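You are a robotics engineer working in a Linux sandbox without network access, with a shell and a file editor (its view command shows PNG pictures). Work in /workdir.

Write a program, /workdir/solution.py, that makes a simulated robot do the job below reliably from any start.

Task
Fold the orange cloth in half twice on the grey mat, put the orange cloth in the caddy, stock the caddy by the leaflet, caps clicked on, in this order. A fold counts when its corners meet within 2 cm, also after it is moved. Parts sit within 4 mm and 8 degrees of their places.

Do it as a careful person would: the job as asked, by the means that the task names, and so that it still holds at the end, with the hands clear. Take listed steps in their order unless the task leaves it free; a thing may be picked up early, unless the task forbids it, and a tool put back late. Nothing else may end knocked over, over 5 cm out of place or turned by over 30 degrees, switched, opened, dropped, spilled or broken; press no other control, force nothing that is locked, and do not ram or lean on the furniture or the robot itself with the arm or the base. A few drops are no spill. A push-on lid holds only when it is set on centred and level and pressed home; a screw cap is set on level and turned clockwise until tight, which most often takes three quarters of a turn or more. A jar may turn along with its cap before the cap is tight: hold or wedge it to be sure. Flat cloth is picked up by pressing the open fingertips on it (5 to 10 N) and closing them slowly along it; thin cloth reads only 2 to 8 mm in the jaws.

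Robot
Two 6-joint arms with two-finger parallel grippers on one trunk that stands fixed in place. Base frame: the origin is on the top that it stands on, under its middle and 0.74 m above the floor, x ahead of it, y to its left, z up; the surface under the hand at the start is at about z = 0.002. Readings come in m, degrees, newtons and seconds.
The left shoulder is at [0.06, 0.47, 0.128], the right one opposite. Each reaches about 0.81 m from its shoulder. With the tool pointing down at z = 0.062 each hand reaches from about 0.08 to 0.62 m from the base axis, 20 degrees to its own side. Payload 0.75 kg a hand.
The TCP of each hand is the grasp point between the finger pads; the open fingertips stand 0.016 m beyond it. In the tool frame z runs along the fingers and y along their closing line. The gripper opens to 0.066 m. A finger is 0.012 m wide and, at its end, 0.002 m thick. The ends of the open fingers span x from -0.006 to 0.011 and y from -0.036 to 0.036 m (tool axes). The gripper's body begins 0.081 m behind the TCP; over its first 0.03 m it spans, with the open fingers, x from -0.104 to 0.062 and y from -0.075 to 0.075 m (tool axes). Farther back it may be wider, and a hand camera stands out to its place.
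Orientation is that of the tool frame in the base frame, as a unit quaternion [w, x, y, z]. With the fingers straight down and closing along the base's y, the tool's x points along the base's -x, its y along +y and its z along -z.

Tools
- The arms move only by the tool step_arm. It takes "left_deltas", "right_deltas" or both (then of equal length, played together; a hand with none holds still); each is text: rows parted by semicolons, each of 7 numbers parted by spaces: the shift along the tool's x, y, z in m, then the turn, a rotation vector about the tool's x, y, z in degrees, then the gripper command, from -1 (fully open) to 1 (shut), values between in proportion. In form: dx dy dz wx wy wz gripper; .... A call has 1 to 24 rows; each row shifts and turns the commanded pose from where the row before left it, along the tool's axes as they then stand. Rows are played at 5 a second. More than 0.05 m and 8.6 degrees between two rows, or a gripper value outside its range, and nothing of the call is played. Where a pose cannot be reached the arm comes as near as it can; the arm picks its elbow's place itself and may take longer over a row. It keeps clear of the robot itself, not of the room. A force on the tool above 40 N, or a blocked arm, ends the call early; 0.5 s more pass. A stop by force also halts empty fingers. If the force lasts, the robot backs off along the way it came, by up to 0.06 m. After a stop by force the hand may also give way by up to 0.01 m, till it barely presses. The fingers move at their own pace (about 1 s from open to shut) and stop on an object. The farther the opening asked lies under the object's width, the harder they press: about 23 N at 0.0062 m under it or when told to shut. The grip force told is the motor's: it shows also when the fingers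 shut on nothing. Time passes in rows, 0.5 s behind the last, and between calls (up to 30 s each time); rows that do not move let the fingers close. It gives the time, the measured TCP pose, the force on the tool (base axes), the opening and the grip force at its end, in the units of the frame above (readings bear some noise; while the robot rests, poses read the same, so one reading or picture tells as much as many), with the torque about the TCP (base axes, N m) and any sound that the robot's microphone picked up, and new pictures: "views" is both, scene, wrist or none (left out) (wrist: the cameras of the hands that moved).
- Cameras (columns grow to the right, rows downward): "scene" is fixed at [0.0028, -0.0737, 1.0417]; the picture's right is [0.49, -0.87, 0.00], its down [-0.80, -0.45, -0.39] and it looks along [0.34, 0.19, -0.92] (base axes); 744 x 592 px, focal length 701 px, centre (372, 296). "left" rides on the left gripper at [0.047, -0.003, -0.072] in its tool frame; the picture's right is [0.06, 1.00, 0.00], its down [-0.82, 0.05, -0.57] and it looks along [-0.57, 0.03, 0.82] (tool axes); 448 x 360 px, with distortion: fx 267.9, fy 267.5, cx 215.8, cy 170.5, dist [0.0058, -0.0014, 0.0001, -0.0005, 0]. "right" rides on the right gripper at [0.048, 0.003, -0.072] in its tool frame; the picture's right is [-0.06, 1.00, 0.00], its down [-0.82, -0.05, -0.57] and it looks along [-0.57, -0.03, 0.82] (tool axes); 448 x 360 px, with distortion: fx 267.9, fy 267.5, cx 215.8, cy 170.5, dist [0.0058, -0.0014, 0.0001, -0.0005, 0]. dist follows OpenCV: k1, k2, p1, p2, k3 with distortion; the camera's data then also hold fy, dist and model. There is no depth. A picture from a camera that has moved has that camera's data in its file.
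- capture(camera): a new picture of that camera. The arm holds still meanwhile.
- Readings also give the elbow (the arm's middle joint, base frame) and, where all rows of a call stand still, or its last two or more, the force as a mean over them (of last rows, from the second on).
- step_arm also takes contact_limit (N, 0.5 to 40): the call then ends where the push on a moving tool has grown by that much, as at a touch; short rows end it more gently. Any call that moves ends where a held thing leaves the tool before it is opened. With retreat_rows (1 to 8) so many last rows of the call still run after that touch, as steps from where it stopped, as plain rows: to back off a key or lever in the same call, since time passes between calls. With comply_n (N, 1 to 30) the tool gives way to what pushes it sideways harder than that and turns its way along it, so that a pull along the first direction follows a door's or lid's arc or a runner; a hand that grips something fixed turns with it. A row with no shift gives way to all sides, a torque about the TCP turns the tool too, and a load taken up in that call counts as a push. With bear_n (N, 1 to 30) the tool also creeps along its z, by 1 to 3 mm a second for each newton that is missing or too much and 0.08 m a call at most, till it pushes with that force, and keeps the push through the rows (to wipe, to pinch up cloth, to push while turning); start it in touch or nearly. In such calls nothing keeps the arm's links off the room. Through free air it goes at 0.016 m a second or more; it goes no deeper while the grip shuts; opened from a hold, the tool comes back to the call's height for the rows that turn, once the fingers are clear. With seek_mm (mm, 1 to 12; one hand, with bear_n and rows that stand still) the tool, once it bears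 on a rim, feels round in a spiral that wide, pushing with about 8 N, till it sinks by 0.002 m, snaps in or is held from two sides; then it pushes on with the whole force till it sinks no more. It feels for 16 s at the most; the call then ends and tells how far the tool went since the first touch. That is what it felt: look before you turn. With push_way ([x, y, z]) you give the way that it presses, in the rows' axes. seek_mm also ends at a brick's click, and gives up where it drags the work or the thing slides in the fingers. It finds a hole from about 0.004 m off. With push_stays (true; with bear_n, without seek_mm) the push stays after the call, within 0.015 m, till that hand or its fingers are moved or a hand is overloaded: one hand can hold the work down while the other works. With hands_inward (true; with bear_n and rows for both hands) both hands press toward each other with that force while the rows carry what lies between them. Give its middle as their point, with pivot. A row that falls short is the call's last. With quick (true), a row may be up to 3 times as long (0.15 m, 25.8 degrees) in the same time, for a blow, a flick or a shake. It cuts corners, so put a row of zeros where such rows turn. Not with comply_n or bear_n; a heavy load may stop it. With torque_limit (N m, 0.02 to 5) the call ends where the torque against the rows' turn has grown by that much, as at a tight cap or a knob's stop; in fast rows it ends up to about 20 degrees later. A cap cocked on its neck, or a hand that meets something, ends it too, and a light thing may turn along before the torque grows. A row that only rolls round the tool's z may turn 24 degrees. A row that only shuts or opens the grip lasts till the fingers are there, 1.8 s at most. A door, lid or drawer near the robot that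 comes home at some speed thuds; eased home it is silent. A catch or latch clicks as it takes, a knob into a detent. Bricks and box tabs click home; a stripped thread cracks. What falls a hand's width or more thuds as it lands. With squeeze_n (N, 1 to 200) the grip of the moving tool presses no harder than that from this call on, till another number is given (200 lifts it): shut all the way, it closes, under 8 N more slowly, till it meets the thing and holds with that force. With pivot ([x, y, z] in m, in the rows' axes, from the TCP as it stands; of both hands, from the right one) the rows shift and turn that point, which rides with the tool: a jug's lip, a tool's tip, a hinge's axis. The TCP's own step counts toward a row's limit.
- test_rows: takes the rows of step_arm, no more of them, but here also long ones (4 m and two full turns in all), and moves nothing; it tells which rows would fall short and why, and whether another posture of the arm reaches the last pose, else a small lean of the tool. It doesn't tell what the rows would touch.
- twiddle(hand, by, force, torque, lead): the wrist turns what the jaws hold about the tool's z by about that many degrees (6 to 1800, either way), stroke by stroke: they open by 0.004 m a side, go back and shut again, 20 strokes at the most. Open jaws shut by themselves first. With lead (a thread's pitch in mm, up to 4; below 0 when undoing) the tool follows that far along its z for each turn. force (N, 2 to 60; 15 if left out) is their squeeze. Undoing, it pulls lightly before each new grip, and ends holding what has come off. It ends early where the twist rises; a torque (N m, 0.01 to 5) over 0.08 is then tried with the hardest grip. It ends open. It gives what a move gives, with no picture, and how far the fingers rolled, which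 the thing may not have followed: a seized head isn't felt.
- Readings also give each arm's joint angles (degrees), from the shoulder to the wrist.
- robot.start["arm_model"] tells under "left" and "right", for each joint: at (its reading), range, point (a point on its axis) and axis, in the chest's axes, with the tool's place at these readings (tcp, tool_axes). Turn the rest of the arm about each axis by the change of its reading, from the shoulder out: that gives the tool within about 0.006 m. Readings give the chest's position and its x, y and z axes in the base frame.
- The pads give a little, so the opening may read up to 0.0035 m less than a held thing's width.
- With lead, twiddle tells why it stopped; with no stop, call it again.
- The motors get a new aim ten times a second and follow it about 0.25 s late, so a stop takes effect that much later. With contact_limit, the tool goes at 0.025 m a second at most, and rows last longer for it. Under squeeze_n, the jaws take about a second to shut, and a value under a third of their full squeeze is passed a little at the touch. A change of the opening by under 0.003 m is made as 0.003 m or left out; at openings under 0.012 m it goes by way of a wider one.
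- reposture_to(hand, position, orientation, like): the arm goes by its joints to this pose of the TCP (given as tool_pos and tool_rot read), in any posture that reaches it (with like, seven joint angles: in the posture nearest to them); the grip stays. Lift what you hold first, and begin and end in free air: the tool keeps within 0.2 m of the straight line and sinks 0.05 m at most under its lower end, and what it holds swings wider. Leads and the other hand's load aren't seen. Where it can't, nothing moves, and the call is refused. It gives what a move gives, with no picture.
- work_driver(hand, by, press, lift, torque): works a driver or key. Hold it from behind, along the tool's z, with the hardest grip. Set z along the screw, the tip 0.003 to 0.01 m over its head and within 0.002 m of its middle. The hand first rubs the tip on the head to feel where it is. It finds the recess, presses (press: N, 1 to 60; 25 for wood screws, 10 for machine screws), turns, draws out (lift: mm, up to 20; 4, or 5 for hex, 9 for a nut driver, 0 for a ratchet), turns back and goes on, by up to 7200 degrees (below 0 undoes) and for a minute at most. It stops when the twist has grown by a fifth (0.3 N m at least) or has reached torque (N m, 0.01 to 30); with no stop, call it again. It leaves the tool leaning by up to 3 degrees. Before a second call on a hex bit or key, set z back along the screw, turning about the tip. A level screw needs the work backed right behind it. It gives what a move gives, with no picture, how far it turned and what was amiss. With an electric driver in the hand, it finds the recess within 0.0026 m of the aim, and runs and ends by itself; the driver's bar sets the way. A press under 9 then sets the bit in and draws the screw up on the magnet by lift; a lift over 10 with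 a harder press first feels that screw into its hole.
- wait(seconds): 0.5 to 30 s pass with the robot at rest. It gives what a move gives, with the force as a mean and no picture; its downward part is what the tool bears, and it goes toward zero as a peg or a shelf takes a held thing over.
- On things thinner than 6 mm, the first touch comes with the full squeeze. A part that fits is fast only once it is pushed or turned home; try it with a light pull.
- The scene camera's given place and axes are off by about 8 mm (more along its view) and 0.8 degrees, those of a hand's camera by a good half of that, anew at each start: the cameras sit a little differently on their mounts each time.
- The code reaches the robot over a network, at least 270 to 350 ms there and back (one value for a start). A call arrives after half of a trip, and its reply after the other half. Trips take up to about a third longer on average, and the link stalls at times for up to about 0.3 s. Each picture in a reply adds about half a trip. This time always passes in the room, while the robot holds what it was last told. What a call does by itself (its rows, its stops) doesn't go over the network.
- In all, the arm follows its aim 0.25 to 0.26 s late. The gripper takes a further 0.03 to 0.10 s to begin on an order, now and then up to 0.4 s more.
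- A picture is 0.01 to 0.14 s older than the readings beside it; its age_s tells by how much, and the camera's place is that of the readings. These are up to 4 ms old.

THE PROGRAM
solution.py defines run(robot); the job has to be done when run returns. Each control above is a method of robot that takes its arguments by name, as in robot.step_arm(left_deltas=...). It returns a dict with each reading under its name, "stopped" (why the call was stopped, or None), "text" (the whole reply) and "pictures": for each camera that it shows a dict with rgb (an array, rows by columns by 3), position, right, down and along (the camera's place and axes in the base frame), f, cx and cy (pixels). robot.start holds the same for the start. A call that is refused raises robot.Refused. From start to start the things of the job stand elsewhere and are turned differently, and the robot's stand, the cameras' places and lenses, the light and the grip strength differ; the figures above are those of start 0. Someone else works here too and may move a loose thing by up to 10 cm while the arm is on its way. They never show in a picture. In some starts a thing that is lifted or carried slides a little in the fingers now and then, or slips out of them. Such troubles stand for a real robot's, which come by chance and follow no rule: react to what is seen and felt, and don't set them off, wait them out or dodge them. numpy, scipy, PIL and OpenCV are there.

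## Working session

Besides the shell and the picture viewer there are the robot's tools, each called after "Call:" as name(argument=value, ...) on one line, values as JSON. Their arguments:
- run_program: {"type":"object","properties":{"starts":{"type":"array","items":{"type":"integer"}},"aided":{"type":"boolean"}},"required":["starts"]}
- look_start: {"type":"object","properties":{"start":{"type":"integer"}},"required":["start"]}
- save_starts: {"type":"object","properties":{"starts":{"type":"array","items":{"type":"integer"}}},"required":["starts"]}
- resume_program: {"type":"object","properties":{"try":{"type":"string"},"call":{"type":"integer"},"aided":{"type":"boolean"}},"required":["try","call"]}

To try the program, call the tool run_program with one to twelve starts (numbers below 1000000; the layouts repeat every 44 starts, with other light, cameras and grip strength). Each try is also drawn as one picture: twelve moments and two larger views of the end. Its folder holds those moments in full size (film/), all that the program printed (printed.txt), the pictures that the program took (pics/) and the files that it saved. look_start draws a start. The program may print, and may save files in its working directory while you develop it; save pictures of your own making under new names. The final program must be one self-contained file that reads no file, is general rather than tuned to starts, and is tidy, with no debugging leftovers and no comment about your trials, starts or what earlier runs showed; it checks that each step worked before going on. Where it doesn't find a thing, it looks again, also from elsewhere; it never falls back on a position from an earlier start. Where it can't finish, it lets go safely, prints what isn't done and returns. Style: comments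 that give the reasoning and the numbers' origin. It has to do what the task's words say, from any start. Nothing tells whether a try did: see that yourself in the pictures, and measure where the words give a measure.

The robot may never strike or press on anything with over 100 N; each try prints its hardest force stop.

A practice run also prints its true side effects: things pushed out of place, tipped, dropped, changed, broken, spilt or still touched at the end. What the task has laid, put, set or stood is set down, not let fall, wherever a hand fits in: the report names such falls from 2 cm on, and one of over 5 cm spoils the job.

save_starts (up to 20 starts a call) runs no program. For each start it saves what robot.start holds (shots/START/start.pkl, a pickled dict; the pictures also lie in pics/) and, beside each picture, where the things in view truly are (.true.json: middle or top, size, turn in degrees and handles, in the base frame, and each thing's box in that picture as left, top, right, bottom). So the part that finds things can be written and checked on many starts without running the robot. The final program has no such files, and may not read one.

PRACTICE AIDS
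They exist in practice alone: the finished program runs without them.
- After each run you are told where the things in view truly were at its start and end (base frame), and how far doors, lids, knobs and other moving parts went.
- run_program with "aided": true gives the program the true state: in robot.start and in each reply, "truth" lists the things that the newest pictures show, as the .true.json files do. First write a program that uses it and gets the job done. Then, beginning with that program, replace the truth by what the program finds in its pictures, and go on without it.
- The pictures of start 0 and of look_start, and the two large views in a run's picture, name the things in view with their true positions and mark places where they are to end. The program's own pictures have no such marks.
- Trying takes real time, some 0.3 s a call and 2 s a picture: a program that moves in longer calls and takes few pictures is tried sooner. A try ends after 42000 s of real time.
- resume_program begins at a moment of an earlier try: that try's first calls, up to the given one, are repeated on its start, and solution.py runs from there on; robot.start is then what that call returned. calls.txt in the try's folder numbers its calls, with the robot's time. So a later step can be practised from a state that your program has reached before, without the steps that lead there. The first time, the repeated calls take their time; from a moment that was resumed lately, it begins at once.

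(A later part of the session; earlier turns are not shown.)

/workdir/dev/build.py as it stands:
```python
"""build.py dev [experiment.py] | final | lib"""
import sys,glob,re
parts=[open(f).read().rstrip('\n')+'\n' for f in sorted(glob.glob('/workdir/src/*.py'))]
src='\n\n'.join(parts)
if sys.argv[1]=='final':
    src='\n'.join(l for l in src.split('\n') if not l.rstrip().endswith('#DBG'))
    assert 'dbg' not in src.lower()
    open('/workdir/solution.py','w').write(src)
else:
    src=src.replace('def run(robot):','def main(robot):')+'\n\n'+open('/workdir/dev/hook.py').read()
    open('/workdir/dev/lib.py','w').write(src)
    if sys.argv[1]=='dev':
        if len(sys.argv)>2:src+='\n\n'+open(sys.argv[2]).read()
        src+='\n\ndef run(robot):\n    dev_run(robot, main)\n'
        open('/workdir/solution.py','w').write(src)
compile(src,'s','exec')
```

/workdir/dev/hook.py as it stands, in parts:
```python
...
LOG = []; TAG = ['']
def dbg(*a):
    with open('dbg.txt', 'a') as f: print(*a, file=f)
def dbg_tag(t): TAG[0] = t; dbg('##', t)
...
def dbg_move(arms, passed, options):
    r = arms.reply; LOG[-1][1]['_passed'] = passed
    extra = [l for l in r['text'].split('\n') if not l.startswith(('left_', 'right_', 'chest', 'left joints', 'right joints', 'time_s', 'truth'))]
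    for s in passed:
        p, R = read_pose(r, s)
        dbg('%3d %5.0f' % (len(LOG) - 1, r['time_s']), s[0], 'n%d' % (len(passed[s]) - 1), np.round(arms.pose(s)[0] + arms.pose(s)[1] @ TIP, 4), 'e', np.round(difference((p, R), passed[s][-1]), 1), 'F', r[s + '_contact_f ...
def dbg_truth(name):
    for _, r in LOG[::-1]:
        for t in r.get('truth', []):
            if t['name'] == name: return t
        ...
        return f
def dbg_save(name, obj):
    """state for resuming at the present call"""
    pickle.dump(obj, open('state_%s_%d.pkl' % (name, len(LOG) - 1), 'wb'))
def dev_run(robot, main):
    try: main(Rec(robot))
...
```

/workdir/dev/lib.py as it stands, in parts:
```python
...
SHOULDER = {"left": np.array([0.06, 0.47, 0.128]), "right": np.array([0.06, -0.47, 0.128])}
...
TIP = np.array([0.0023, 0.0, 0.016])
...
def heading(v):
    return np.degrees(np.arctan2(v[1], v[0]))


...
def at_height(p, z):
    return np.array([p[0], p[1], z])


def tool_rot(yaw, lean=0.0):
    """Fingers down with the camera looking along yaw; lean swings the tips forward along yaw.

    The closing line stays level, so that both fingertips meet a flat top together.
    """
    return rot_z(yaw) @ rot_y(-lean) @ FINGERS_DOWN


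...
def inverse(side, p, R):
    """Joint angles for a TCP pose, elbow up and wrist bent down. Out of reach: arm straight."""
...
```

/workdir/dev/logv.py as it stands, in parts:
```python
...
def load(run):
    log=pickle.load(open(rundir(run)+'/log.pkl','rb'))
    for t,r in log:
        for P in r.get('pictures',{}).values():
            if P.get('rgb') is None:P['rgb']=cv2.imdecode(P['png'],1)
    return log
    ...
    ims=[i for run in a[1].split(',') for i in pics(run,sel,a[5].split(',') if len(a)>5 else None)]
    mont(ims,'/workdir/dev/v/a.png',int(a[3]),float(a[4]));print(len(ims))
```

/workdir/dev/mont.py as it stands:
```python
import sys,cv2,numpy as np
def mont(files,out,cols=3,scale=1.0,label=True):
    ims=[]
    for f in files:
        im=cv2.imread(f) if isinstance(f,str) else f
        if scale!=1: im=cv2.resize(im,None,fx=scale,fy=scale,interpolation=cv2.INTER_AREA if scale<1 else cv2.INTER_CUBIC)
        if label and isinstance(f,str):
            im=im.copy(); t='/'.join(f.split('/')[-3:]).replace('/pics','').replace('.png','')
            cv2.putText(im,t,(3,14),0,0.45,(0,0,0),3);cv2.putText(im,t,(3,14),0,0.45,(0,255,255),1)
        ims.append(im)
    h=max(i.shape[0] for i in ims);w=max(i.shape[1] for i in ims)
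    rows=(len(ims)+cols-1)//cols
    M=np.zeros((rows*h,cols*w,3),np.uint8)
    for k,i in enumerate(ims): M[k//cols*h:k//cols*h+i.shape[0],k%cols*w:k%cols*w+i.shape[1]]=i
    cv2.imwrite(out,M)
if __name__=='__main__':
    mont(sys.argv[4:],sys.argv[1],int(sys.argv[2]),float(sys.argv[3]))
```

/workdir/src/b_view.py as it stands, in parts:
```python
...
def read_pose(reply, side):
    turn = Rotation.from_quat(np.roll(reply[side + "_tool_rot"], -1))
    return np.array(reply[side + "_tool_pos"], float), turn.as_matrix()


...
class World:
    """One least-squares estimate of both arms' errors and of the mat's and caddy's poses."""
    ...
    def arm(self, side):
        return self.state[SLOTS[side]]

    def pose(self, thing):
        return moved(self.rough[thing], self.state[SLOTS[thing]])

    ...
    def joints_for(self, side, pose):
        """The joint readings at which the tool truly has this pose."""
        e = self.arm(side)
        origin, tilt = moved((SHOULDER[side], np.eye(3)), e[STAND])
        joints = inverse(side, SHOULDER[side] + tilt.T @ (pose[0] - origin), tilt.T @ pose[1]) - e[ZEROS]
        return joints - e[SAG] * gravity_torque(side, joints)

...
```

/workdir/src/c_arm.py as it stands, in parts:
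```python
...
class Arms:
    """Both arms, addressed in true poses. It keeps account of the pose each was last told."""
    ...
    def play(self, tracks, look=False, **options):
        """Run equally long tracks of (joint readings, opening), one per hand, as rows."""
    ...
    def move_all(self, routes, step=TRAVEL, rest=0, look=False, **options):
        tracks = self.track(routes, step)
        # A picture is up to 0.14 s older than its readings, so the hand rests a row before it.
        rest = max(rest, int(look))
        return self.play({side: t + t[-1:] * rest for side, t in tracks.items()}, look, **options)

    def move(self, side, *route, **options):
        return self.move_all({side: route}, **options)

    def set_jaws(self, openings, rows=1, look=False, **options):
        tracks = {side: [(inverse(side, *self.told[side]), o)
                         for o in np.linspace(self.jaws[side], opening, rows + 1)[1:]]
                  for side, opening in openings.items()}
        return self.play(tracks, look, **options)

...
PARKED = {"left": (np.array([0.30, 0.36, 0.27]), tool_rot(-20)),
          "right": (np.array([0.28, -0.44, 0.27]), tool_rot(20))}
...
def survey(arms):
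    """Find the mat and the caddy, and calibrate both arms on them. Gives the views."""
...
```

```bash
cd /workdir; python - <<'E'
s=open('dev/hook.py').read()
s=s.replace('''def dbg_save(name, obj):
    """state for resuming at the present call"""
    pickle.dump(obj, open('state_%s_%d.pkl' % (name, len(LOG) - 1), 'wb'))
''','''def dbg_key(r): return tuple(np.round(np.r_[r['time_s'], r['left_tool_pos'], r['right_tool_pos']], 4).tolist())
def dbg_save(name, arms, **extra):
    """state for resuming at the present call"""
    a = {k: v for k, v in vars(arms).items() if k not in ('robot', 'world', 'reply')}
    pickle.dump((dbg_key(arms.reply), dict(vars(arms.world)), a, extra), open('state_%s_%d.pkl' % (name, len(LOG) - 1), 'wb'))
    dbg('saved', name, len(LOG) - 1, arms.reply['time_s'])
def dbg_resume(robot):
    """arms, extra for a resumed try, or None"""
    import glob
    if robot.start['time_s'] == 0: return None
    key = np.array(dbg_key(robot.start)); best = None
    for f in glob.glob('/workdir/runs/*/state_*.pkl'):
        try: k, w, a, extra = pickle.load(open(f, 'rb'))
        except Exception: continue
        d = np.abs(np.array(k) - key) @ np.r_[0.001, np.ones(6)]
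        if best is None or d < best[0]: best = d, f, w, a, extra
    d, f, w, a, extra = best; dbg('resumed', f, d)
    world = World(); vars(world).update(w); arms = Arms(robot, world); vars(arms).update(a)
    return arms, extra
def dbg_begin(robot):
    got = dbg_resume(robot)
    if got: return got[0]
    arms = Arms(robot, World()); survey(arms); w = arms.world
    for s in SHOULDER: dbg(s, np.round(w.arm(s), 1))
    for t, n in (('mat', 'grey mat'), ('caddy', 'teal cleaning caddy')): dbg(t, w.pose(t)[0], heading(w.pose(t)[1][:, 0]), dbg_truth(n))
    dbg_save('survey', arms); return arms
''')
s=s.replace("'left joints', 'right joints',","'left joints', 'right joints', 'left_', ")
open('dev/hook.py','w').write(s)
E
rm runs/005*/state*; cat > dev/x1.py <<'E'
def main(robot):
    arms=dbg_begin(robot);w=arms.world
    rng=np.random.default_rng(0);dbg_tag('fric')
    for base in ({'left':(np.array([.33,.2,.2]),tool_rot(-60)),'right':(np.array([.3,-.25,.15]),tool_rot(30))},{'left':(np.array([.35,.3,.17]),tool_rot(20)),'right':(np.array([.45,-.12,.12]),tool_rot(40,20))}):
        arms.move_all({s:[p] for s,p in base.items()},rest=2)
        q={s:inverse(s,*arms.told[s]) for s in base}
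        for k in range(25):
            for s in q:q[s]=q[s]+rng.normal(size=6)*rng.choice([.15,.5,1.2])*[1,.7,.7,1,1,1]+(w.joints_for(s,base[s])-q[s])*.1
            arms.play({s:[(q[s],.066)]*3 for s in q})
    dbg_tag('press');arms.move('left',PARKED['left'])
    m=w.pose('mat')[0]
    for off,yaw,lean in(((-.16,-.17),0,0),((.15,-.18),30,0),((-.16,.12),60,20)):
        R=tool_rot(yaw,lean);p=m+[*off,0];P=lambda z:(at_height(p,z)-R@TIP,R)
        arms.move('right',P(.1));arms.set_jaws({'right':.03})
        for z in(.03,.015,.01,.006,.002,-.002,-.006,-.01,-.014,-.018,-.022,-.01,0,.01,.02):arms.move('right',P(z),rest=2)
        arms.move('right',P(.1))
E
python dev/build.py dev dev/x1.py
```

```text
(no output)
```

Call:
run_program(starts=[0,1,14], aided=true)

```text
start 0: the program ran to its end; ended at 233 s after 130 calls; force stops 11, the hardest at 62 N; side effects: none; picture: runs/006_start0/film.png
truly, at the start (base frame, m): orange cloth middle [0.381, -0.173, 0.019], its own corners [[0.276, -0.209, 0.003], [0.348, -0.218, 0.003], [0.462, -0.253, 0.005], [0.412, -0.032, 0.004]], 42% lying open; grey mat top [0.375, -0.195, 0.002], turned -90.0 degrees; caddy top [0.446, 0.15, 0.004], turned -90.0 degrees; white spray bottle middle [0.246, 0.084, 0.048], turned -31.0 degrees; red air blower middle [0.496, 0.309, 0.059], turned -15.0 degrees; yellow swab tube middle [0.184, 0.092, 0.039], turned -4.0 degrees; green putty pot middle [0.306, 0.296, 0.022], turned 154.0 degrees; blue bottle cap middle [0.372, 0.416, 0.015], turned -125.0 degrees; black tube cap middle [0.277, 0.429, 0.009], turned 158.0 degrees; green pot lid middle [0.203, 0.375, 0.008], turned 68.0 degrees; teal cleaning caddy middle [0.415, 0.15, 0.017], turned -90.0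 degrees; leaflet middle [0.644, 0.235, 0.133], turned -90.0 degrees
truly, at the end (base frame, m): orange cloth middle [0.381, -0.173, 0.019], its own corners [[0.276, -0.209, 0.003], [0.348, -0.218, 0.003], [0.462, -0.253, 0.005], [0.412, -0.032, 0.004]], 42% lying open; grey mat top [0.375, -0.195, 0.002], turned -90.0 degrees; caddy top [0.446, 0.15, 0.004], turned -90.0 degrees; white spray bottle middle [0.246, 0.084, 0.048], turned -31.0 degrees; red air blower middle [0.496, 0.309, 0.059], turned -15.0 degrees; yellow swab tube middle [0.184, 0.092, 0.039], turned -4.0 degrees; green putty pot middle [0.306, 0.296, 0.022], turned 154.0 degrees; blue bottle cap middle [0.372, 0.416, 0.015], turned -125.0 degrees; black tube cap middle [0.277, 0.429, 0.009], turned 158.0 degrees; green pot lid middle [0.203, 0.375, 0.008], turned 68.0 degrees; teal cleaning caddy middle [0.415, 0.15, 0.017], turned -90.0 degrees; leaflet middle [0.644, 0.235, 0.133], turned -90.0 degrees; red data lead middle [0.233, -0.503, 0.002]; yellow data lead middle [0.33, -0.503, 0.002]

start 1: the program ran to its end; ended at 234 s after 127 calls; force stops 7, the hardest at 58 N; side effects: none; picture: runs/006_start1/film.png
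truly, at the start (base frame, m): orange cloth middle [0.406, -0.093, 0.021], its own corners [[0.305, -0.051, 0.013], [0.358, -0.102, 0.003], [0.484, -0.205, 0.005], [0.478, 0.008, 0.005]], 36% lying open; caddy top [0.422, 0.25, 0.005], turned 178.0 degrees; white spray bottle middle [0.216, 0.284, 0.048], turned -82.0 degrees; red air blower middle [0.239, 0.215, 0.059], turned -22.0 degrees; yellow swab tube middle [0.275, 0.441, 0.039], turned 132.0 degrees; green putty pot middle [0.213, 0.407, 0.022], turned -35.0 degrees; blue bottle cap middle [0.427, 0.448, 0.015], turned 16.0 degrees; black tube cap middle [0.36, 0.459, 0.009], turned 120.0 degrees; green pot lid middle [0.258, 0.507, 0.008], turned -57.0 degrees; blue data plug middle [0.403, -0.445, 0.004], turned 90.0 degrees; yellow data plug middle [0.354, -0.445, 0.004], turned 90.0 degrees; blue data plug middle [0.451, -0.445, 0.004], turned 90.0 degrees; yellow data plug middle [0.306, -0.445, 0.004], turned 90.0 degrees; blue data lead middle [0.427, -0.353, 0.002]; yellow data lead middle [0.33, -0.353, 0.002]; disk test rig middle [0.325, -0.66, 0.056], turned -90.0 degrees
truly, at the end (base frame, m): orange cloth middle [0.406, -0.093, 0.021], its own corners [[0.305, -0.051, 0.013], [0.358, -0.102, 0.003], [0.484, -0.205, 0.005], [0.478, 0.008, 0.005]], 36% lying open; grey mat top [0.375, -0.045, 0.002], turned -90.0 degrees; caddy top [0.422, 0.25, 0.005], turned 178.0 degrees; white spray bottle middle [0.216, 0.284, 0.048], turned -82.0 degrees; red air blower middle [0.239, 0.215, 0.059], turned -22.0 degrees; yellow swab tube middle [0.275, 0.441, 0.039], turned 132.0 degrees; green putty pot middle [0.213, 0.407, 0.022], turned -35.0 degrees; blue bottle cap middle [0.427, 0.448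, 0.015], turned 16.0 degrees; black tube cap middle [0.36, 0.459, 0.009], turned 120.0 degrees; green pot lid middle [0.258, 0.507, 0.008], turned -57.0 degrees; teal cleaning caddy middle [0.423, 0.281, 0.018], turned 178.0 degrees; leaflet middle [0.644, 0.407, 0.133], turned -90.0 degrees; red data lead middle [0.233, -0.353, 0.002]; yellow data lead middle [0.33, -0.353, 0.002]

start 14: the program ran to its end; ended at 240 s after 129 calls; force stops 10, the hardest at 61 N; side effects: none; picture: runs/006_start14/film.png
truly, at the start (base frame, m): orange cloth middle [0.43, -0.206, 0.019], its own corners [[0.321, -0.177, 0.003], [0.379, -0.245, 0.003], [0.508, -0.305, 0.003], [0.496, -0.087, 0.004]], 39% lying open; grey mat top [0.375, -0.145, 0.002], turned -90.0 degrees; caddy top [0.391, 0.095, 0.006], turned 175.0 degrees; white spray bottle middle [0.225, 0.374, 0.048], turned 158.0 degrees; red air blower middle [0.207, 0.256, 0.059], turned -168.0 degrees; yellow swab tube middle [0.145, 0.233, 0.039], turned -52.0 degrees; green putty pot middle [0.122, 0.07, 0.022], turned -161.0 degrees; blue bottle cap middle [0.506, 0.376, 0.015], turned -136.0 degrees; black tube cap middle [0.437, 0.395, 0.009], turned -132.0 degrees; green pot lid middle [0.277, 0.302, 0.008], turned -104.0 degrees; teal cleaning caddy middle [0.394, 0.126, 0.018], turned 175.0 degrees; leaflet middle [0.644, 0.285, 0.133], turned -90.0 degrees
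truly, at the end (base frame, m): orange cloth middle [0.43, -0.206, 0.019], its own corners [[0.321, -0.177, 0.003], [0.379, -0.245, 0.003], [0.508, -0.305, 0.003], [0.496, -0.087, 0.004]], 39% lying open; grey mat top [0.375, -0.145, 0.002], turned -90.0 degrees; caddy top [0.391, 0.095, 0.006], turned 175.0 degrees; white spray bottle middle [0.225, 0.374, 0.048], turned 158.0 degrees; red air blower middle [0.207, 0.256, 0.059], turned -168.0 degrees; yellow swab tube middle [0.145, 0.233, 0.039], turned -52.0 degrees; green putty pot middle [0.122, 0.07, 0.022], turned -161.0 degrees; blue bottle cap middle [0.506, 0.376, 0.015], turned -136.0 degrees; black tube cap middle [0.437, 0.395, 0.009], turned -132.0 degrees; green pot lid middle [0.277, 0.302, 0.008], turned -104.0 degrees; teal cleaning caddy middle [0.394, 0.126, 0.018], turned 175.0 degrees; leaflet middle [0.644, 0.285, 0.133], turned -90.0 degrees; red data lead middle [0.233, -0.453, 0.002]; yellow data lead middle [0.33, -0.453, 0.002]
```

```bash
cd /workdir; grep -A60 '## press' runs/006_start0/dbg.txt | cut -c1-250; grep -A22 '## press' runs/006_start1/dbg.txt | cut -c1-200; grep -B6 saved runs/006*/dbg.txt | grep -v ' n[0-9]' | cut -c1-250
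```

```text
## press
 76   154 l n6 [0.2963 0.3599 0.2482] e [-1.3 -0.9 -6.  -0.   1.   0.1] F [0.3, -1.1, -2.0] op 0.066 0.1  
 77   156 r n10 [ 0.2143 -0.3627  0.0991] e [ 0.9  2.3 -0.8  1.  -0.2  0.2] F [3.3, 2.2, -0.2] op 0.066 0.0  
 78   158 r n1 [ 0.2142 -0.3635  0.0991] e [ 0.9  1.5 -0.8  1.  -0.2  0.1] F [2.9, 2.9, 0.4] op 0.0299 0.1  
 79   160 r n4 [ 0.2141 -0.3632  0.0325] e [ 0.6  1.8  2.6  1.1 -0.4 -0.2] F [0.6, 0.1, 3.2] op 0.0299 0.1  
 80   161 r n3 [ 0.2144 -0.3625  0.0177] e [ 1.   2.4  2.8  1.1 -0.4 -0.3] F [0.4, -0.1, 3.4] op 0.0299 0.0  
 81   162 r n3 [ 0.2146 -0.3621  0.0121] e [ 1.2  2.8  2.2  1.2 -0.4 -0.3] F [0.7, 0.5, 2.1] op 0.0299 0.1  
 82   164 r n3 [ 0.2149 -0.3618  0.008 ] e [ 1.5  3.1  2.1  1.2 -0.4 -0.3] F [0.6, -0.1, 2.7] op 0.0299 0.1  
 83   165 r n3 [ 0.2141 -0.3621  0.0043] e [ 0.7  2.9  2.4  1.2 -0.4 -0.3] F [0.7, 0.0, 2.9] op 0.0299 0.1  
 84   167 r n3 [ 0.2145 -0.3614  0.0032] e [ 1.1  3.5  5.2  1.3 -0.4 -0.3] F [-5.8, -2.2, 29.6] op 0.0306 1.8  
 85   168 r n3 [ 0.2145 -0.3616  0.0033] e [ 1.1  3.3  9.3  1.3 -0.4 -0.2] F [-0.8, -2.1, 6.8] op 0.0303 0.3  ['stops so far: 1, the hardest at 55 N', 'stopped in row 3 (right hand): the force on the tool passed its limit at 55 N (the readings are fr
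 86   169 r n3 [ 0.2145 -0.3616  0.0032] e [ 1.   3.5 13.2  1.1 -0.5 -0.3] F [-1.9, -1.0, 6.9] op 0.0303 0.5  ['stops so far: 2, the hardest at 55 N', 'stopped in row 3 (right hand): the force on the tool passed its limit at 49 N (the readings are fr
 87   170 r n3 [ 0.2145 -0.3616  0.0032] e [ 1.   3.5 17.2  1.1 -0.5 -0.3] F [-1.0, -2.0, 6.9] op 0.0303 0.8  ['stops so far: 3, the hardest at 55 N', 'stopped in row 2 (right hand): the force on the tool passed its limit at 49 N (the readings are fr
 88   172 r n3 [ 0.2146 -0.3616  0.0032] e [ 1.1  3.6 21.2  1.1 -0.4 -0.3] F [-0.8, -1.6, 7.8] op 0.0303 0.7  ['stops so far: 4, the hardest at 55 N', 'stopped in row 2 (right hand): the force on the tool passed its limit at 48 N (the readings are fr
 89   173 r n3 [ 0.2145 -0.3616  0.0032] e [ 1.   3.6 25.2  1.  -0.5 -0.3] F [-2.4, -2.5, 7.7] op 0.0303 0.5  ['stops so far: 5, the hardest at 55 N', 'stopped in row 2 (right hand): the force on the tool passed its limit at 49 N (the readings are fr
 90   174 r n3 [ 0.2146 -0.3616  0.0031] e [ 1.   3.6 13.1  0.8 -0.6 -0.3] F [-1.9, -1.9, 7.4] op 0.0303 0.5  ['stops so far: 6, the hardest at 55 N', 'stopped in row 3 (right hand): the force on the tool passed its limit at 49 N (the readings are fr
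 91   175 r n3 [ 0.2145 -0.3618  0.0031] e [ 1.   3.2  3.2  0.8 -0.5 -0.4] F [-2.9, 1.2, 15.1] op 0.0299 0.1  ['stops so far: 6, the hardest at 55 N']
 92   177 r n3 [ 0.2101 -0.3665  0.0071] e [-3.1 -1.2 -2.9  0.   0.6 -0.1] F [-0.7, 0.0, -3.2] op 0.0299 0.0  ['stops so far: 6, the hardest at 55 N']
 93   178 r n3 [ 0.21   -0.3666  0.0165] e [-3.2 -1.3 -3.5 -0.   0.6  0. ] F [0.2, -0.3, -3.8] op 0.0299 0.0  ['stops so far: 6, the hardest at 55 N']
 94   180 r n3 [ 0.2121 -0.3665  0.0946] e [-1.1 -1.1 -5.4 -0.2  0.6 -0.2] F [-1.3, -0.8, -3.1] op 0.0299 0.1  ['stops so far: 6, the hardest at 55 N']
 95   182 r n9 [ 0.5205 -0.3749  0.0965] e [-2.7  0.2 -3.5  0.4  0.4 -0.5] F [-5.5, -0.9, -1.2] op 0.0299 0.1  ['stops so far: 6, the hardest at 55 N']
 96   183 r n1 [ 0.5216 -0.3749  0.0971] e [-1.7  0.3 -2.9  0.3  0.3 -0.5] F [-6.6, -2.2, 0.0] op 0.0299 0.1  ['stops so far: 6, the hardest at 55 N']
 97   185 r n5 [ 0.5249 -0.3742  0.0319] e [ 1.5  1.   1.9  0.4 -0.1 -0.4] F [0.3, 1.3, 1.6] op 0.0299 0.0  ['stops so far: 6, the hardest at 55 N']
 98   186 r n3 [ 0.5239 -0.3744  0.016 ] e [ 0.6  0.7  1.   0.4  0.  -0.3] F [1.3, -0.3, 1.5] op 0.0299 0.2  ['stops so far: 6, the hardest at 55 N']
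 99   188 r n3 [ 0.5244 -0.3742  0.0118] e [ 1.1  0.9  1.8  0.4 -0.1 -0.3] F [1.3, -0.5, 2.0] op 0.0299 0.1  ['stops so far: 6, the hardest at 55 N']
100   189 r n3 [ 0.5246 -0.3742  0.0075] e [ 1.3  0.9  1.5  0.4 -0.1 -0.3] F [1.1, -0.2, 1.8] op 0.0299 0.1  ['stops so far: 6, the hardest at 55 N']
101   191 r n3 [ 0.5239 -0.3743  0.003 ] e [ 0.6  0.9  1.   0.4 -0.1 -0.3] F [0.0, -0.5, 2.1] op 0.0299 0.0  ['stops so far: 6, the hardest at 55 N']
102   192 r n3 [ 0.5241 -0.3741  0.0022] e [ 0.7  1.1  4.2  0.4 -0.1 -0.3] F [-1.2, 0.0, 10.5] op 0.0299 0.0  ['stops so far: 6, the hardest at 55 N']
103   193 r n3 [ 0.5244 -0.3743  0.0021] e [ 0.9  0.9  8.1  0.3 -0.2 -0.4] F [-4.3, -1.6, 17.3] op 0.0292 0.1  ['stops so far: 6, the hardest at 55 N']
104   195 r n3 [ 0.5244 -0.3744  0.0019] e [ 0.8  0.8 12.   0.4 -0.5 -0.5] F [-9.7, -1.4, 20.9] op 0.0292 0.0  ['stops so far: 6, the hardest at 55 N']
105   196 r n3 [ 0.5245 -0.3745  0.0018] e [ 0.9  0.7 15.9  0.4 -0.5 -0.6] F [-11.4, -2.3, 25.8] op 0.0289 0.0  ['stops so far: 6, the hardest at 55 N']
106   198 r n3 [ 0.5245 -0.3745  0.0017] e [ 0.9  0.7 19.8  0.3 -0.6 -0.6] F [-15.1, -2.5, 33.8] op 0.0289 0.0  ['stops so far: 6, the hardest at 55 N']
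107   199 r n3 [ 0.5245 -0.3752  0.0024] e [ 0.9  0.  24.5  0.3 -0.6 -0.7] F [-0.6, 0.8, 0.5] op 0.0299 0.1  ['stops so far: 7, the hardest at 55 N', 'stopped in row 3 (right hand): the force on the tool passed its limit at 43 N (the readings are fro
108   200 r n3 [ 0.5256 -0.375   0.0021] e [ 1.9  0.3 12.2  0.2 -1.   0.5] F [-7.2, -1.4, 14.4] op 0.0303 0.9  ['stops so far: 7, the hardest at 55 N']
109   202 r n3 [ 0.5254 -0.3748  0.0023] e [ 1.7  0.4  2.4  0.2 -0.8  0.2] F [-2.5, -0.6, 2.2] op 0.0299 0.0  ['stops so far: 7, the hardest at 55 N']
110   203 r n3 [ 0.5205 -0.3758  0.0036] e [-2.7 -0.5 -6.4 -0.   0.5  0.2] F [-1.7, 0.4, -3.1] op 0.0299 0.1  ['stops so far: 7, the hardest at 55 N']
111   204 r n3 [ 0.5191 -0.3761  0.0092] e [ -3.9  -0.7 -10.9  -0.2   1.2   0.2] F [-0.2, 0.1, -3.9] op 0.0299 0.1  ['stops so far: 7, the hardest at 55 N']
112   206 r n3 [ 0.5209 -0.3755  0.0875] e [ -2.1  -0.2 -12.6  -0.2   1.2   0. ] F [1.4, -0.2, -3.1] op 0.0299 0.1  ['stops so far: 7, the hardest at 55 N']
113   209 r n13 [ 0.2119 -0.0807  0.0974] e [-1.7 -5.2 -2.7 -0.9 -0.6 -0.1] F [-1.1, -5.1, -0.5] op 0.0299 0.0  ['stops so far: 7, the hardest at 55 N']
114   210 r n1 [ 0.2127 -0.0801  0.0972] e [-1.  -4.6 -2.9 -0.9 -0.9 -0.1] F [-1.9, -3.5, -0.7] op 0.0299 0.2  ['stops so far: 7, the hardest at 55 N']
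115   212 r n5 [ 0.2146 -0.0756  0.0319] e [ 0.9 -0.4  1.8 -0.1 -1.   0.1] F [0.6, 0.0, 3.3] op 0.0299 0.1  ['stops so far: 7, the hardest at 55 N']
116   214 r n3 [ 0.2148 -0.0758  0.0167] e [ 1.  -0.5  1.6 -0.2 -1.1  0.2] F [0.1, -0.1, 1.6] op 0.0299 0.0  ['stops so far: 7, the hardest at 55 N']
117   215 r n3 [ 0.2156 -0.0749  0.0118] e [ 1.9  0.3  1.7 -0.  -1.1  0.2] F [-0.2, -0.7, 2.3] op 0.0299 0.0  ['stops so far: 7, the hardest at 55 N']
118   216 r n3 [ 0.2162 -0.0757  0.0076] e [ 2.5 -0.4  1.5 -0.2 -1.1  0.2] F [0.6, 1.2, 1.6] op 0.0299 0.1  ['stops so far: 7, the hardest at 55 N']
119   218 r n3 [ 0.2163 -0.0756  0.0057] e [ 2.5 -0.4  3.6 -0.1 -1.2  0.2] F [-2.9, -4.4, 12.4] op 0.0299 0.1  ['stops so far: 7, the hardest at 55 N']
120   219 r n3 [ 0.2161 -0.0755  0.0057] e [ 2.3 -0.3  7.6 -0.1 -1.3  0.3] F [-5.1, -12.9, 21.8] op 0.0292 0.0  ['stops so far: 7, the hardest at 55 N']
121   221 r n3 [ 0.216  -0.0753  0.0056] e [ 2.2 -0.2 11.5  0.4 -1.5  0.7] F [-7.5, -17.3, 32.0] op 0.0292 0.0  ['stops so far: 7, the hardest at 55 N']
122   222 r n3 [ 0.2163 -0.0754  0.0059] e [ 2.4 -0.3 15.8  0.4 -1.7  0.8] F [-0.3, -2.4, 3.2] op 0.0299 0.1  ['stops so far: 8, the hardest at 55 N', 'stopped in row 2 (right hand): the force on the tool passed its limit at 52 N (the readings are fr
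123   223 r n3 [ 0.2166 -0.0747  0.0055] e [ 2.8  0.4 19.4  0.7 -1.2  1.1] F [-0.7, -3.7, 4.8] op 0.0299 0.1  ['stops so far: 9, the hardest at 55 N', 'stopped in row 3 (right hand): the force on the tool passed its limit at 41 N (the readings are fr
124   224 r n3 [ 0.2168 -0.0738  0.0056] e [ 3.   1.2 23.5  1.1 -1.4  1.1] F [0.0, -2.7, 2.9] op 0.0299 0.0  ['stops so far: 10, the hardest at 55 N', 'stopped in row 3 (right hand): the force on the tool passed its limit at 50 N (the readings are fr
125   226 r n3 [ 0.2166 -0.0733  0.0057] e [ 2.9  1.6 27.6  1.4 -1.3  1.3] F [0.7, -2.9, 3.4] op 0.0299 0.0  ['stops so far: 11, the hardest at 62 N', 'stopped in row 3 (right hand): the force on the tool passed its limit at 62 N (the readings are fr
126   227 r n3 [ 0.2164 -0.0734  0.0054] e [ 2.8  1.4 15.3  1.5 -0.9  0.4] F [-6.0, -17.9, 24.3] op 0.0292 0.0  ['stops so far: 11, the hardest at 62 N']
127   228 r n3 [ 0.2166 -0.0737  0.0053] e [ 3.   1.3  5.3  0.9 -0.5 -0.5] F [0.9, -2.7, 4.6] op 0.0299 0.0  ['stops so far: 11, the hardest at 62 N']
128   230 r n3 [ 0.2132 -0.0774  0.0051] e [-0.  -1.9 -4.9 -0.6  0.5 -0.3] F [0.4, 1.0, -3.5] op 0.0299 0.1  ['stops so far: 11, the hardest at 62 N']
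129   231 r n3 [ 0.2126 -0.0787  0.0121] e [-0.6 -3.1 -7.9 -1.   0.6 -0.2] F [0.5, -0.1, -3.5] op 0.0299 0.1  ['stops so far: 11, the hardest at 62 N']
130   233 r n3 [ 0.2126 -0.0788  0.0915] e [-0.7 -3.2 -8.5 -1.   0.5 -0.5] F [0.5, 0.3, -2.5] op 0.0299 0.1  ['stops so far: 11, the hardest at 62 N']
## press
 73   151 l n6 [0.2971 0.3591 0.2481] e [-0.5 -1.8 -5.9  0.4  0.7  0.1] F [0.6, -1.0, -2.4] op 0.066 0.1  
 74   153 r n7 [ 0.2206 -0.218   0.096 ] e [ 3.7  1.1 -4.1 -0.8 -0.5  0.1] F [2.4, 3.1, -0.5] op 0.066 0.1  
 75   154 r n1 [ 0.2195 -0.2189  0.0958] e [ 2.6  0.2 -4.3 -0.9 -0.3 -0. ] F [2.5, 4.2, -0.1] op 0.03 0.1  
 76   156 r n5 [ 0.2197 -0.219   0.0321] e [ 2.6 -0.   2.  -0.3 -0.9 -0.1] F [1.4, 0.3, 3.3] op 0.03 0.2  
 77   158 r n3 [ 0.2195 -0.2186  0.0166] e [ 2.4  0.3  1.5 -0.3 -0.9 -0.1] F [-0.1, 0.1, 3.4] op 0.03 0.1  
 78   159 r n3 [ 0.2194 -0.2185  0.0117] e [ 2.3  0.4  1.6 -0.4 -0.8  0.1] F [1.1, 0.5, 2.0] op 0.03 0.1  
 79   161 r n3 [ 0.2196 -0.2187  0.0079] e [ 2.5  0.3  1.8 -0.3 -0.7  0.1] F [0.2, 1.4, 2.8] op 0.03 0.1  
 80   162 r n3 [ 0.2199 -0.2185  0.0039] e [ 2.9  0.5  1.8 -0.3 -0.7  0.1] F [1.6, 0.6, 3.6] op 0.03 0.1  
 81   164 r n3 [ 0.2197 -0.2179  0.0026] e [ 2.6  1.   4.5 -0.1 -0.8  0.4] F [-1.4, -2.2, 16.0] op 0.0293 0.0  
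 82   165 r n3 [ 0.2197 -0.2177  0.0025] e [ 2.5  1.2  8.4  0.2 -0.9  0.5] F [-4.1, -6.0, 29.8] op 0.0289 0.0  
 83   166 r n3 [ 0.2196 -0.2171  0.0027] e [ 2.3  1.9 12.7  0.4 -0.9  0.6] F [1.3, 0.5, 4.3] op 0.0302 1.3  ['stops so far: 1, the hardest at 50 N', 'stopped in row 3 (right hand): the force on the to
 84   168 r n3 [ 0.2197 -0.2169  0.0028] e [ 2.3  2.  16.8  0.7 -0.7  0.5] F [0.3, -2.3, 6.9] op 0.0306 1.9  ['stops so far: 2, the hardest at 58 N', 'stopped in row 3 (right hand): the force on the t
 85   169 r n3 [ 0.2197 -0.2168  0.0028] e [ 2.1  2.2 20.8  0.6 -0.9  0.6] F [-1.3, -1.5, 6.4] op 0.0308 2.4  ['stops so far: 3, the hardest at 58 N', 'stopped in row 3 (right hand): the force on the 
 86   170 r n3 [ 0.2197 -0.2169  0.0029] e [ 2.1  2.2 25.   0.7 -0.9  0.6] F [-0.6, -0.7, 7.2] op 0.0307 2.1  ['stops so far: 4, the hardest at 58 N', 'stopped in row 3 (right hand): the force on the 
 87   172 r n3 [ 0.2197 -0.2169  0.003 ] e [ 2.5  2.  13.   1.  -0.8  0.5] F [-0.1, -1.5, 7.0] op 0.0307 2.1  ['stops so far: 5, the hardest at 58 N', 'stopped in row 3 (right hand): the force on the 
 88   173 r n3 [ 0.2198 -0.2174  0.0028] e [ 2.9  1.4  2.8  0.5 -0.7  0. ] F [0.1, -1.5, 2.5] op 0.0299 0.1  ['stops so far: 5, the hardest at 58 N']
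 89   175 r n3 [ 0.2153 -0.2213  0.0048] e [-1.4 -2.2 -5.3 -0.9  0.2 -0.1] F [0.2, 0.0, -3.9] op 0.03 0.1  ['stops so far: 5, the hardest at 58 N']
 90   176 r n3 [ 0.2144 -0.2212  0.0143] e [-2.3 -2.2 -5.7 -0.4  0.2  0.3] F [-1.4, -0.4, -3.2] op 0.03 0.2  ['stops so far: 5, the hardest at 58 N']
 91   178 r n3 [ 0.2156 -0.2207  0.0931] e [-1.  -1.6 -6.9 -0.5  0.4  0.2] F [0.1, -0.5, -3.6] op 0.03 0.1  ['stops so far: 5, the hardest at 58 N']
 92   180 r n9 [ 0.5241 -0.2287  0.0974] e [-2.5  0.2 -2.5  0.1  0.5 -0.4] F [-7.7, -5.3, -2.7] op 0.03 0.2  ['stops so far: 5, the hardest at 58 N']
 93   181 r n1 [ 0.5253 -0.2282  0.0981] e [-1.4  0.7 -1.8  0.1  0.4 -0.3] F [-8.7, -3.7, -2.6] op 0.03 0.1  ['stops so far: 5, the hardest at 58 N']
 94   183 r n5 [ 0.5271 -0.2273  0.0328] e [ 0.3  1.6  2.9  0.2 -0.  -0.1] F [1.6, 0.7, 1.8] op 0.03 0.1  ['stops so far: 5, the hardest at 58 N']
runs/006_start0/dbg.txt-left [ 0.4  0.8 -0.6  0.3  3.1  1.4  0.  -0.   0.   0.3  0.2 -0.   1.8  1.4 -0.4 -0.1 -0.2  0.  -6.2 -4.1  5.8  0.1  0.4 -0.1 -0.6]
runs/006_start0/dbg.txt-right [ 0.4  0.3 -0.3 -0.9  0.5  0.7  0.  -0.   0.1 -0.1  0.   0.  -0.8 -1.5  1.1 -0.1  0.   0.  -1.9 -1.3  1.7  0.1  0.4  0.2 -0.9]
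runs/006_start0/dbg.txt-mat [ 0.3734 -0.1953 -0.    ] 90.19358905005767 {'name': 'grey mat', 'top': [0.375, -0.195, 0.002], 'size': [0.416, 0.376], 'yaw': -90.0}
runs/006_start0/dbg.txt-caddy [0.4116 0.1517 0.0012] -89.68797163087085 {'name': 'teal cleaning caddy', 'centre': [0.415, 0.15, 0.017], 'size': [0.2, 0.25, 0.034], 'yaw': -90.0, 'tilt': 0, 'foot_top_z': [0.0, 0.034]}
runs/006_start0/dbg.txt:saved survey 23 73.3
--
runs/006_start1/dbg.txt-left [ 0.1  0.3  0.3 -1.2 -1.  -1.9  0.  -0.  -0.1  0.  -0.2 -0.   0.1  1.2  0.2 -0.2 -0.1  0.   9.3 -4.1 -6.  -0.5 -0.3 -0.  -1.3]
runs/006_start1/dbg.txt-right [ 0.7 -0.1 -0.  -3.4  0.4  0.6  0.  -0.   0.   0.1  0.2 -0.  -0.8 -1.   0.4 -0.1  0.2  0.  -2.8 -1.   2.8  0.3 -0.7 -0.4 -0.9]
runs/006_start1/dbg.txt-mat [ 0.3768 -0.049  -0.    ] 89.68197591930132 {'name': 'grey mat', 'top': [0.375, -0.045, 0.002], 'size': [0.416, 0.376], 'yaw': -90.0}
runs/006_start1/dbg.txt-caddy [0.4262 0.2784 0.0021] 177.5661111922866 {'name': 'teal cleaning caddy', 'centre': [0.423, 0.281, 0.018], 'size': [0.2, 0.25, 0.034], 'yaw': 178.0, 'tilt': 0, 'foot_top_z': [0.0, 0.036]}
runs/006_start1/dbg.txt:saved survey 20 68.4
--
runs/006_start14/dbg.txt-left [ 1.1  0.1 -0.4 -4.4 -1.1  2.6  0.   0.   0.  -0.   0.2 -0.1 -0.2  4.8 -0.2 -0.2  0.1  0.  -3.2  0.7 -2.2  0.2  0.  -0.1 -1. ]
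runs/006_start14/dbg.txt-right [-1.6 -0.1 -0.4  3.5  2.2 -0.8  0.  -0.  -0.2  0.   0.  -0.   1.8 -4.6 -0.8  0.3  0.3 -0.  -2.6 -0.2  6.9  0.3 -0.3  0.3 -0.8]
runs/006_start14/dbg.txt-mat [ 0.3768 -0.1478 -0.    ] 89.61921113794013 {'name': 'grey mat', 'top': [0.375, -0.145, 0.002], 'size': [0.416, 0.376], 'yaw': -90.0}
runs/006_start14/dbg.txt-caddy [0.3975 0.124  0.0022] 174.91145454022086 {'name': 'teal cleaning caddy', 'centre': [0.394, 0.126, 0.018], 'size': [0.2, 0.25, 0.034], 'yaw': 175.0, 'tilt': 1, 'foot_top_z': [0.0, 0.037]}
runs/006_start14/dbg.txt:saved survey 22 72.7
```

```bash
cd /workdir/dev; cat > fr.py <<'E'
from replay import *
ims=[]
for run in sys.argv[1:]:
  log=load(run)
  for s in SHOULDER:
    C=[];Q=[]
    for t,r in log:
        if t!='fric':continue
        P=r['_passed'][s];Q.append(inverse(s,*read_pose(r,s)));C.append(inverse(s,*P[-1]))
    C,Q=np.array(C),np.array(Q)
    for j in range(6):
        im=np.full((200,300,3),255,np.uint8);cv2.line(im,(0,100),(300,100),(200,200,200));cv2.line(im,(150,0),(150,200),(200,200,200))
        for k in range(1,len(C)):
            x=C[k,j]-Q[k-1,j];y=C[k,j]-Q[k,j]
            cv2.circle(im,(int(150+np.clip(x,-2.9,2.9)*50),int(100-y*70)),2,(0,0,255) if k<26 else (255,0,0),-1)
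        cv2.putText(im,f'{run[4:]} {s} {j}',(2,14),0,.5,(0,0,0));cv2.rectangle(im,(0,0),(299,199),(0,0,0));ims.append(im)
mont(ims,'/workdir/dev/v/a.png',6,1)
E
python fr.py 006_start0 006_start1 006_start14
```

```text
(no output)
```

View /workdir/dev/v/a.png

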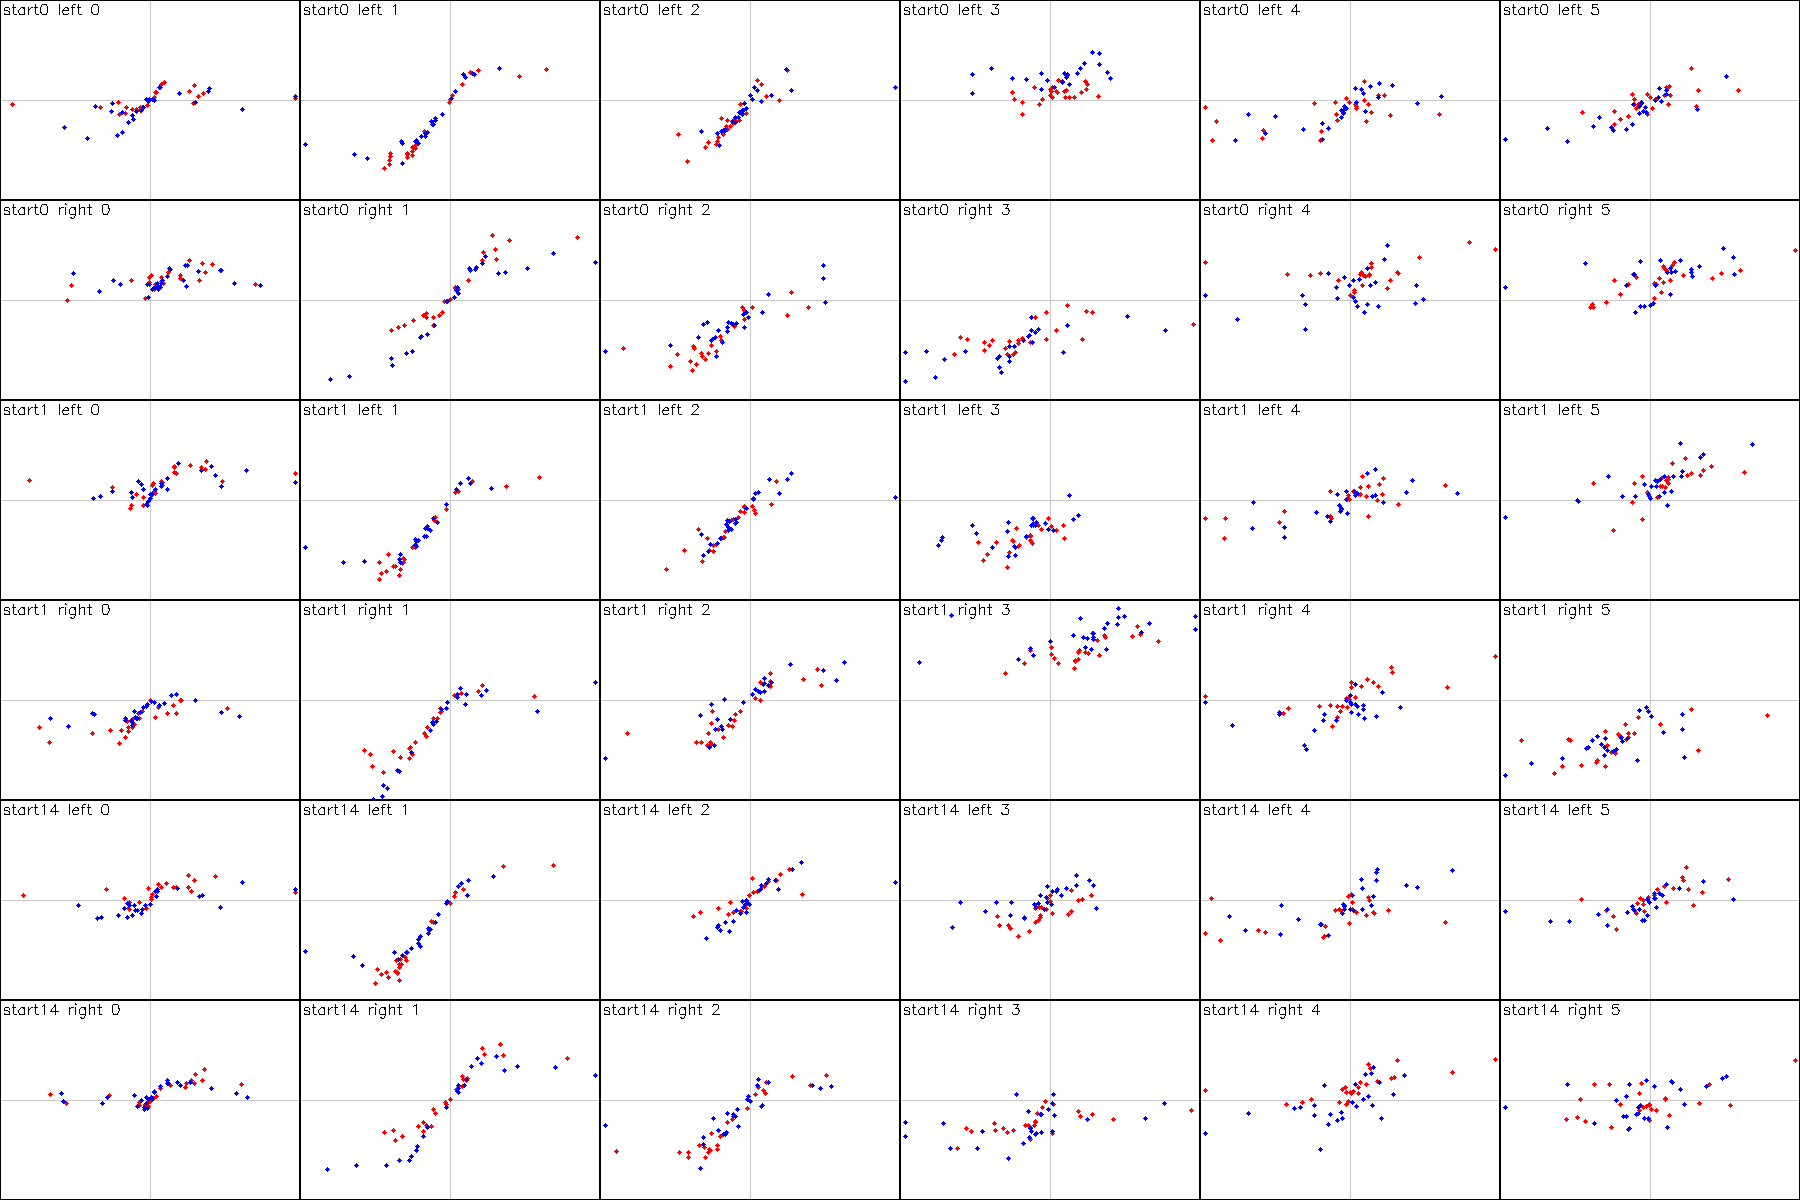

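```bash
cd /workdir/dev; cat > fr2.py <<'E'
from replay import *
for run in sys.argv[1:]:
  log=load(run)
  for s in SHOULDER:
    seq=[]
    for t,r in log:
        if t=='press':break
        if s in r.get('_passed',{}):
            seq.append((np.array([inverse(s,*p) for p in r['_passed'][s]]),inverse(s,*read_pose(r,s)),t))
    out=[]
    for j in range(6):
        best=[]
        for f in np.arange(0,1,.05):
            u=0;R=[]
            for C,q,t in seq:
                for d in np.diff(C[:,j]):u=np.clip(u+d,-f,f)
                R.append(C[-1,j]-u-q[j])
            R=np.array(R);k=[t=='fric' for _,_,t in seq][1:]
            best.append((np.std(np.diff(R)),f,np.std(np.diff(R)[k]),np.std(np.diff(R)[~np.array(k)]),R.mean()))
        out.append('f%.2f sd %.2f/%.2f b%.2f'%min(best)[1:])
    print(run,s[0],' | '.join(out))
E
python fr2.py 006_start0 006_start1 006_start14
```

```text
006_start0 l f0.05 sd 0.14/0.29 b-0.06 | f0.50 sd 0.10/0.40 b-0.14 | f0.40 sd 0.15/0.27 b-0.19 | f0.10 sd 0.15/0.36 b0.18 | f0.10 sd 0.20/0.24 b-0.13 | f0.15 sd 0.21/0.42 b-0.07
006_start0 r f0.10 sd 0.24/0.51 b0.29 | f0.40 sd 0.15/0.36 b0.10 | f0.30 sd 0.18/0.23 b-0.40 | f0.15 sd 0.24/0.63 b-0.55 | f0.10 sd 0.26/0.25 b0.24 | f0.10 sd 0.30/0.63 b0.26
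006_start1 l f0.15 sd 0.12/0.48 b0.23 | f0.45 sd 0.16/0.40 b-0.32 | f0.40 sd 0.15/0.23 b-0.24 | f0.15 sd 0.19/0.30 b-0.46 | f0.15 sd 0.22/0.46 b-0.07 | f0.15 sd 0.22/0.37 b0.22
006_start1 r f0.15 sd 0.10/0.29 b-0.26 | f0.50 sd 0.21/0.45 b-0.45 | f0.40 sd 0.16/0.34 b-0.04 | f0.20 sd 0.22/0.39 b0.82 | f0.20 sd 0.19/0.39 b-0.04 | f0.25 sd 0.24/0.43 b-0.57
006_start14 l f0.10 sd 0.11/0.20 b0.04 | f0.50 sd 0.16/0.30 b-0.30 | f0.30 sd 0.14/0.27 b0.02 | f0.15 sd 0.15/0.27 b-0.09 | f0.15 sd 0.22/0.27 b-0.15 | f0.15 sd 0.15/0.26 b-0.00
006_start14 r f0.15 sd 0.17/0.32 b0.12 | f0.45 sd 0.16/0.35 b0.04 | f0.40 sd 0.19/0.33 b-0.24 | f0.15 sd 0.22/0.44 b-0.33 | f0.20 sd 0.26/0.33 b0.10 | f0.15 sd 0.29/0.40 b-0.01
```

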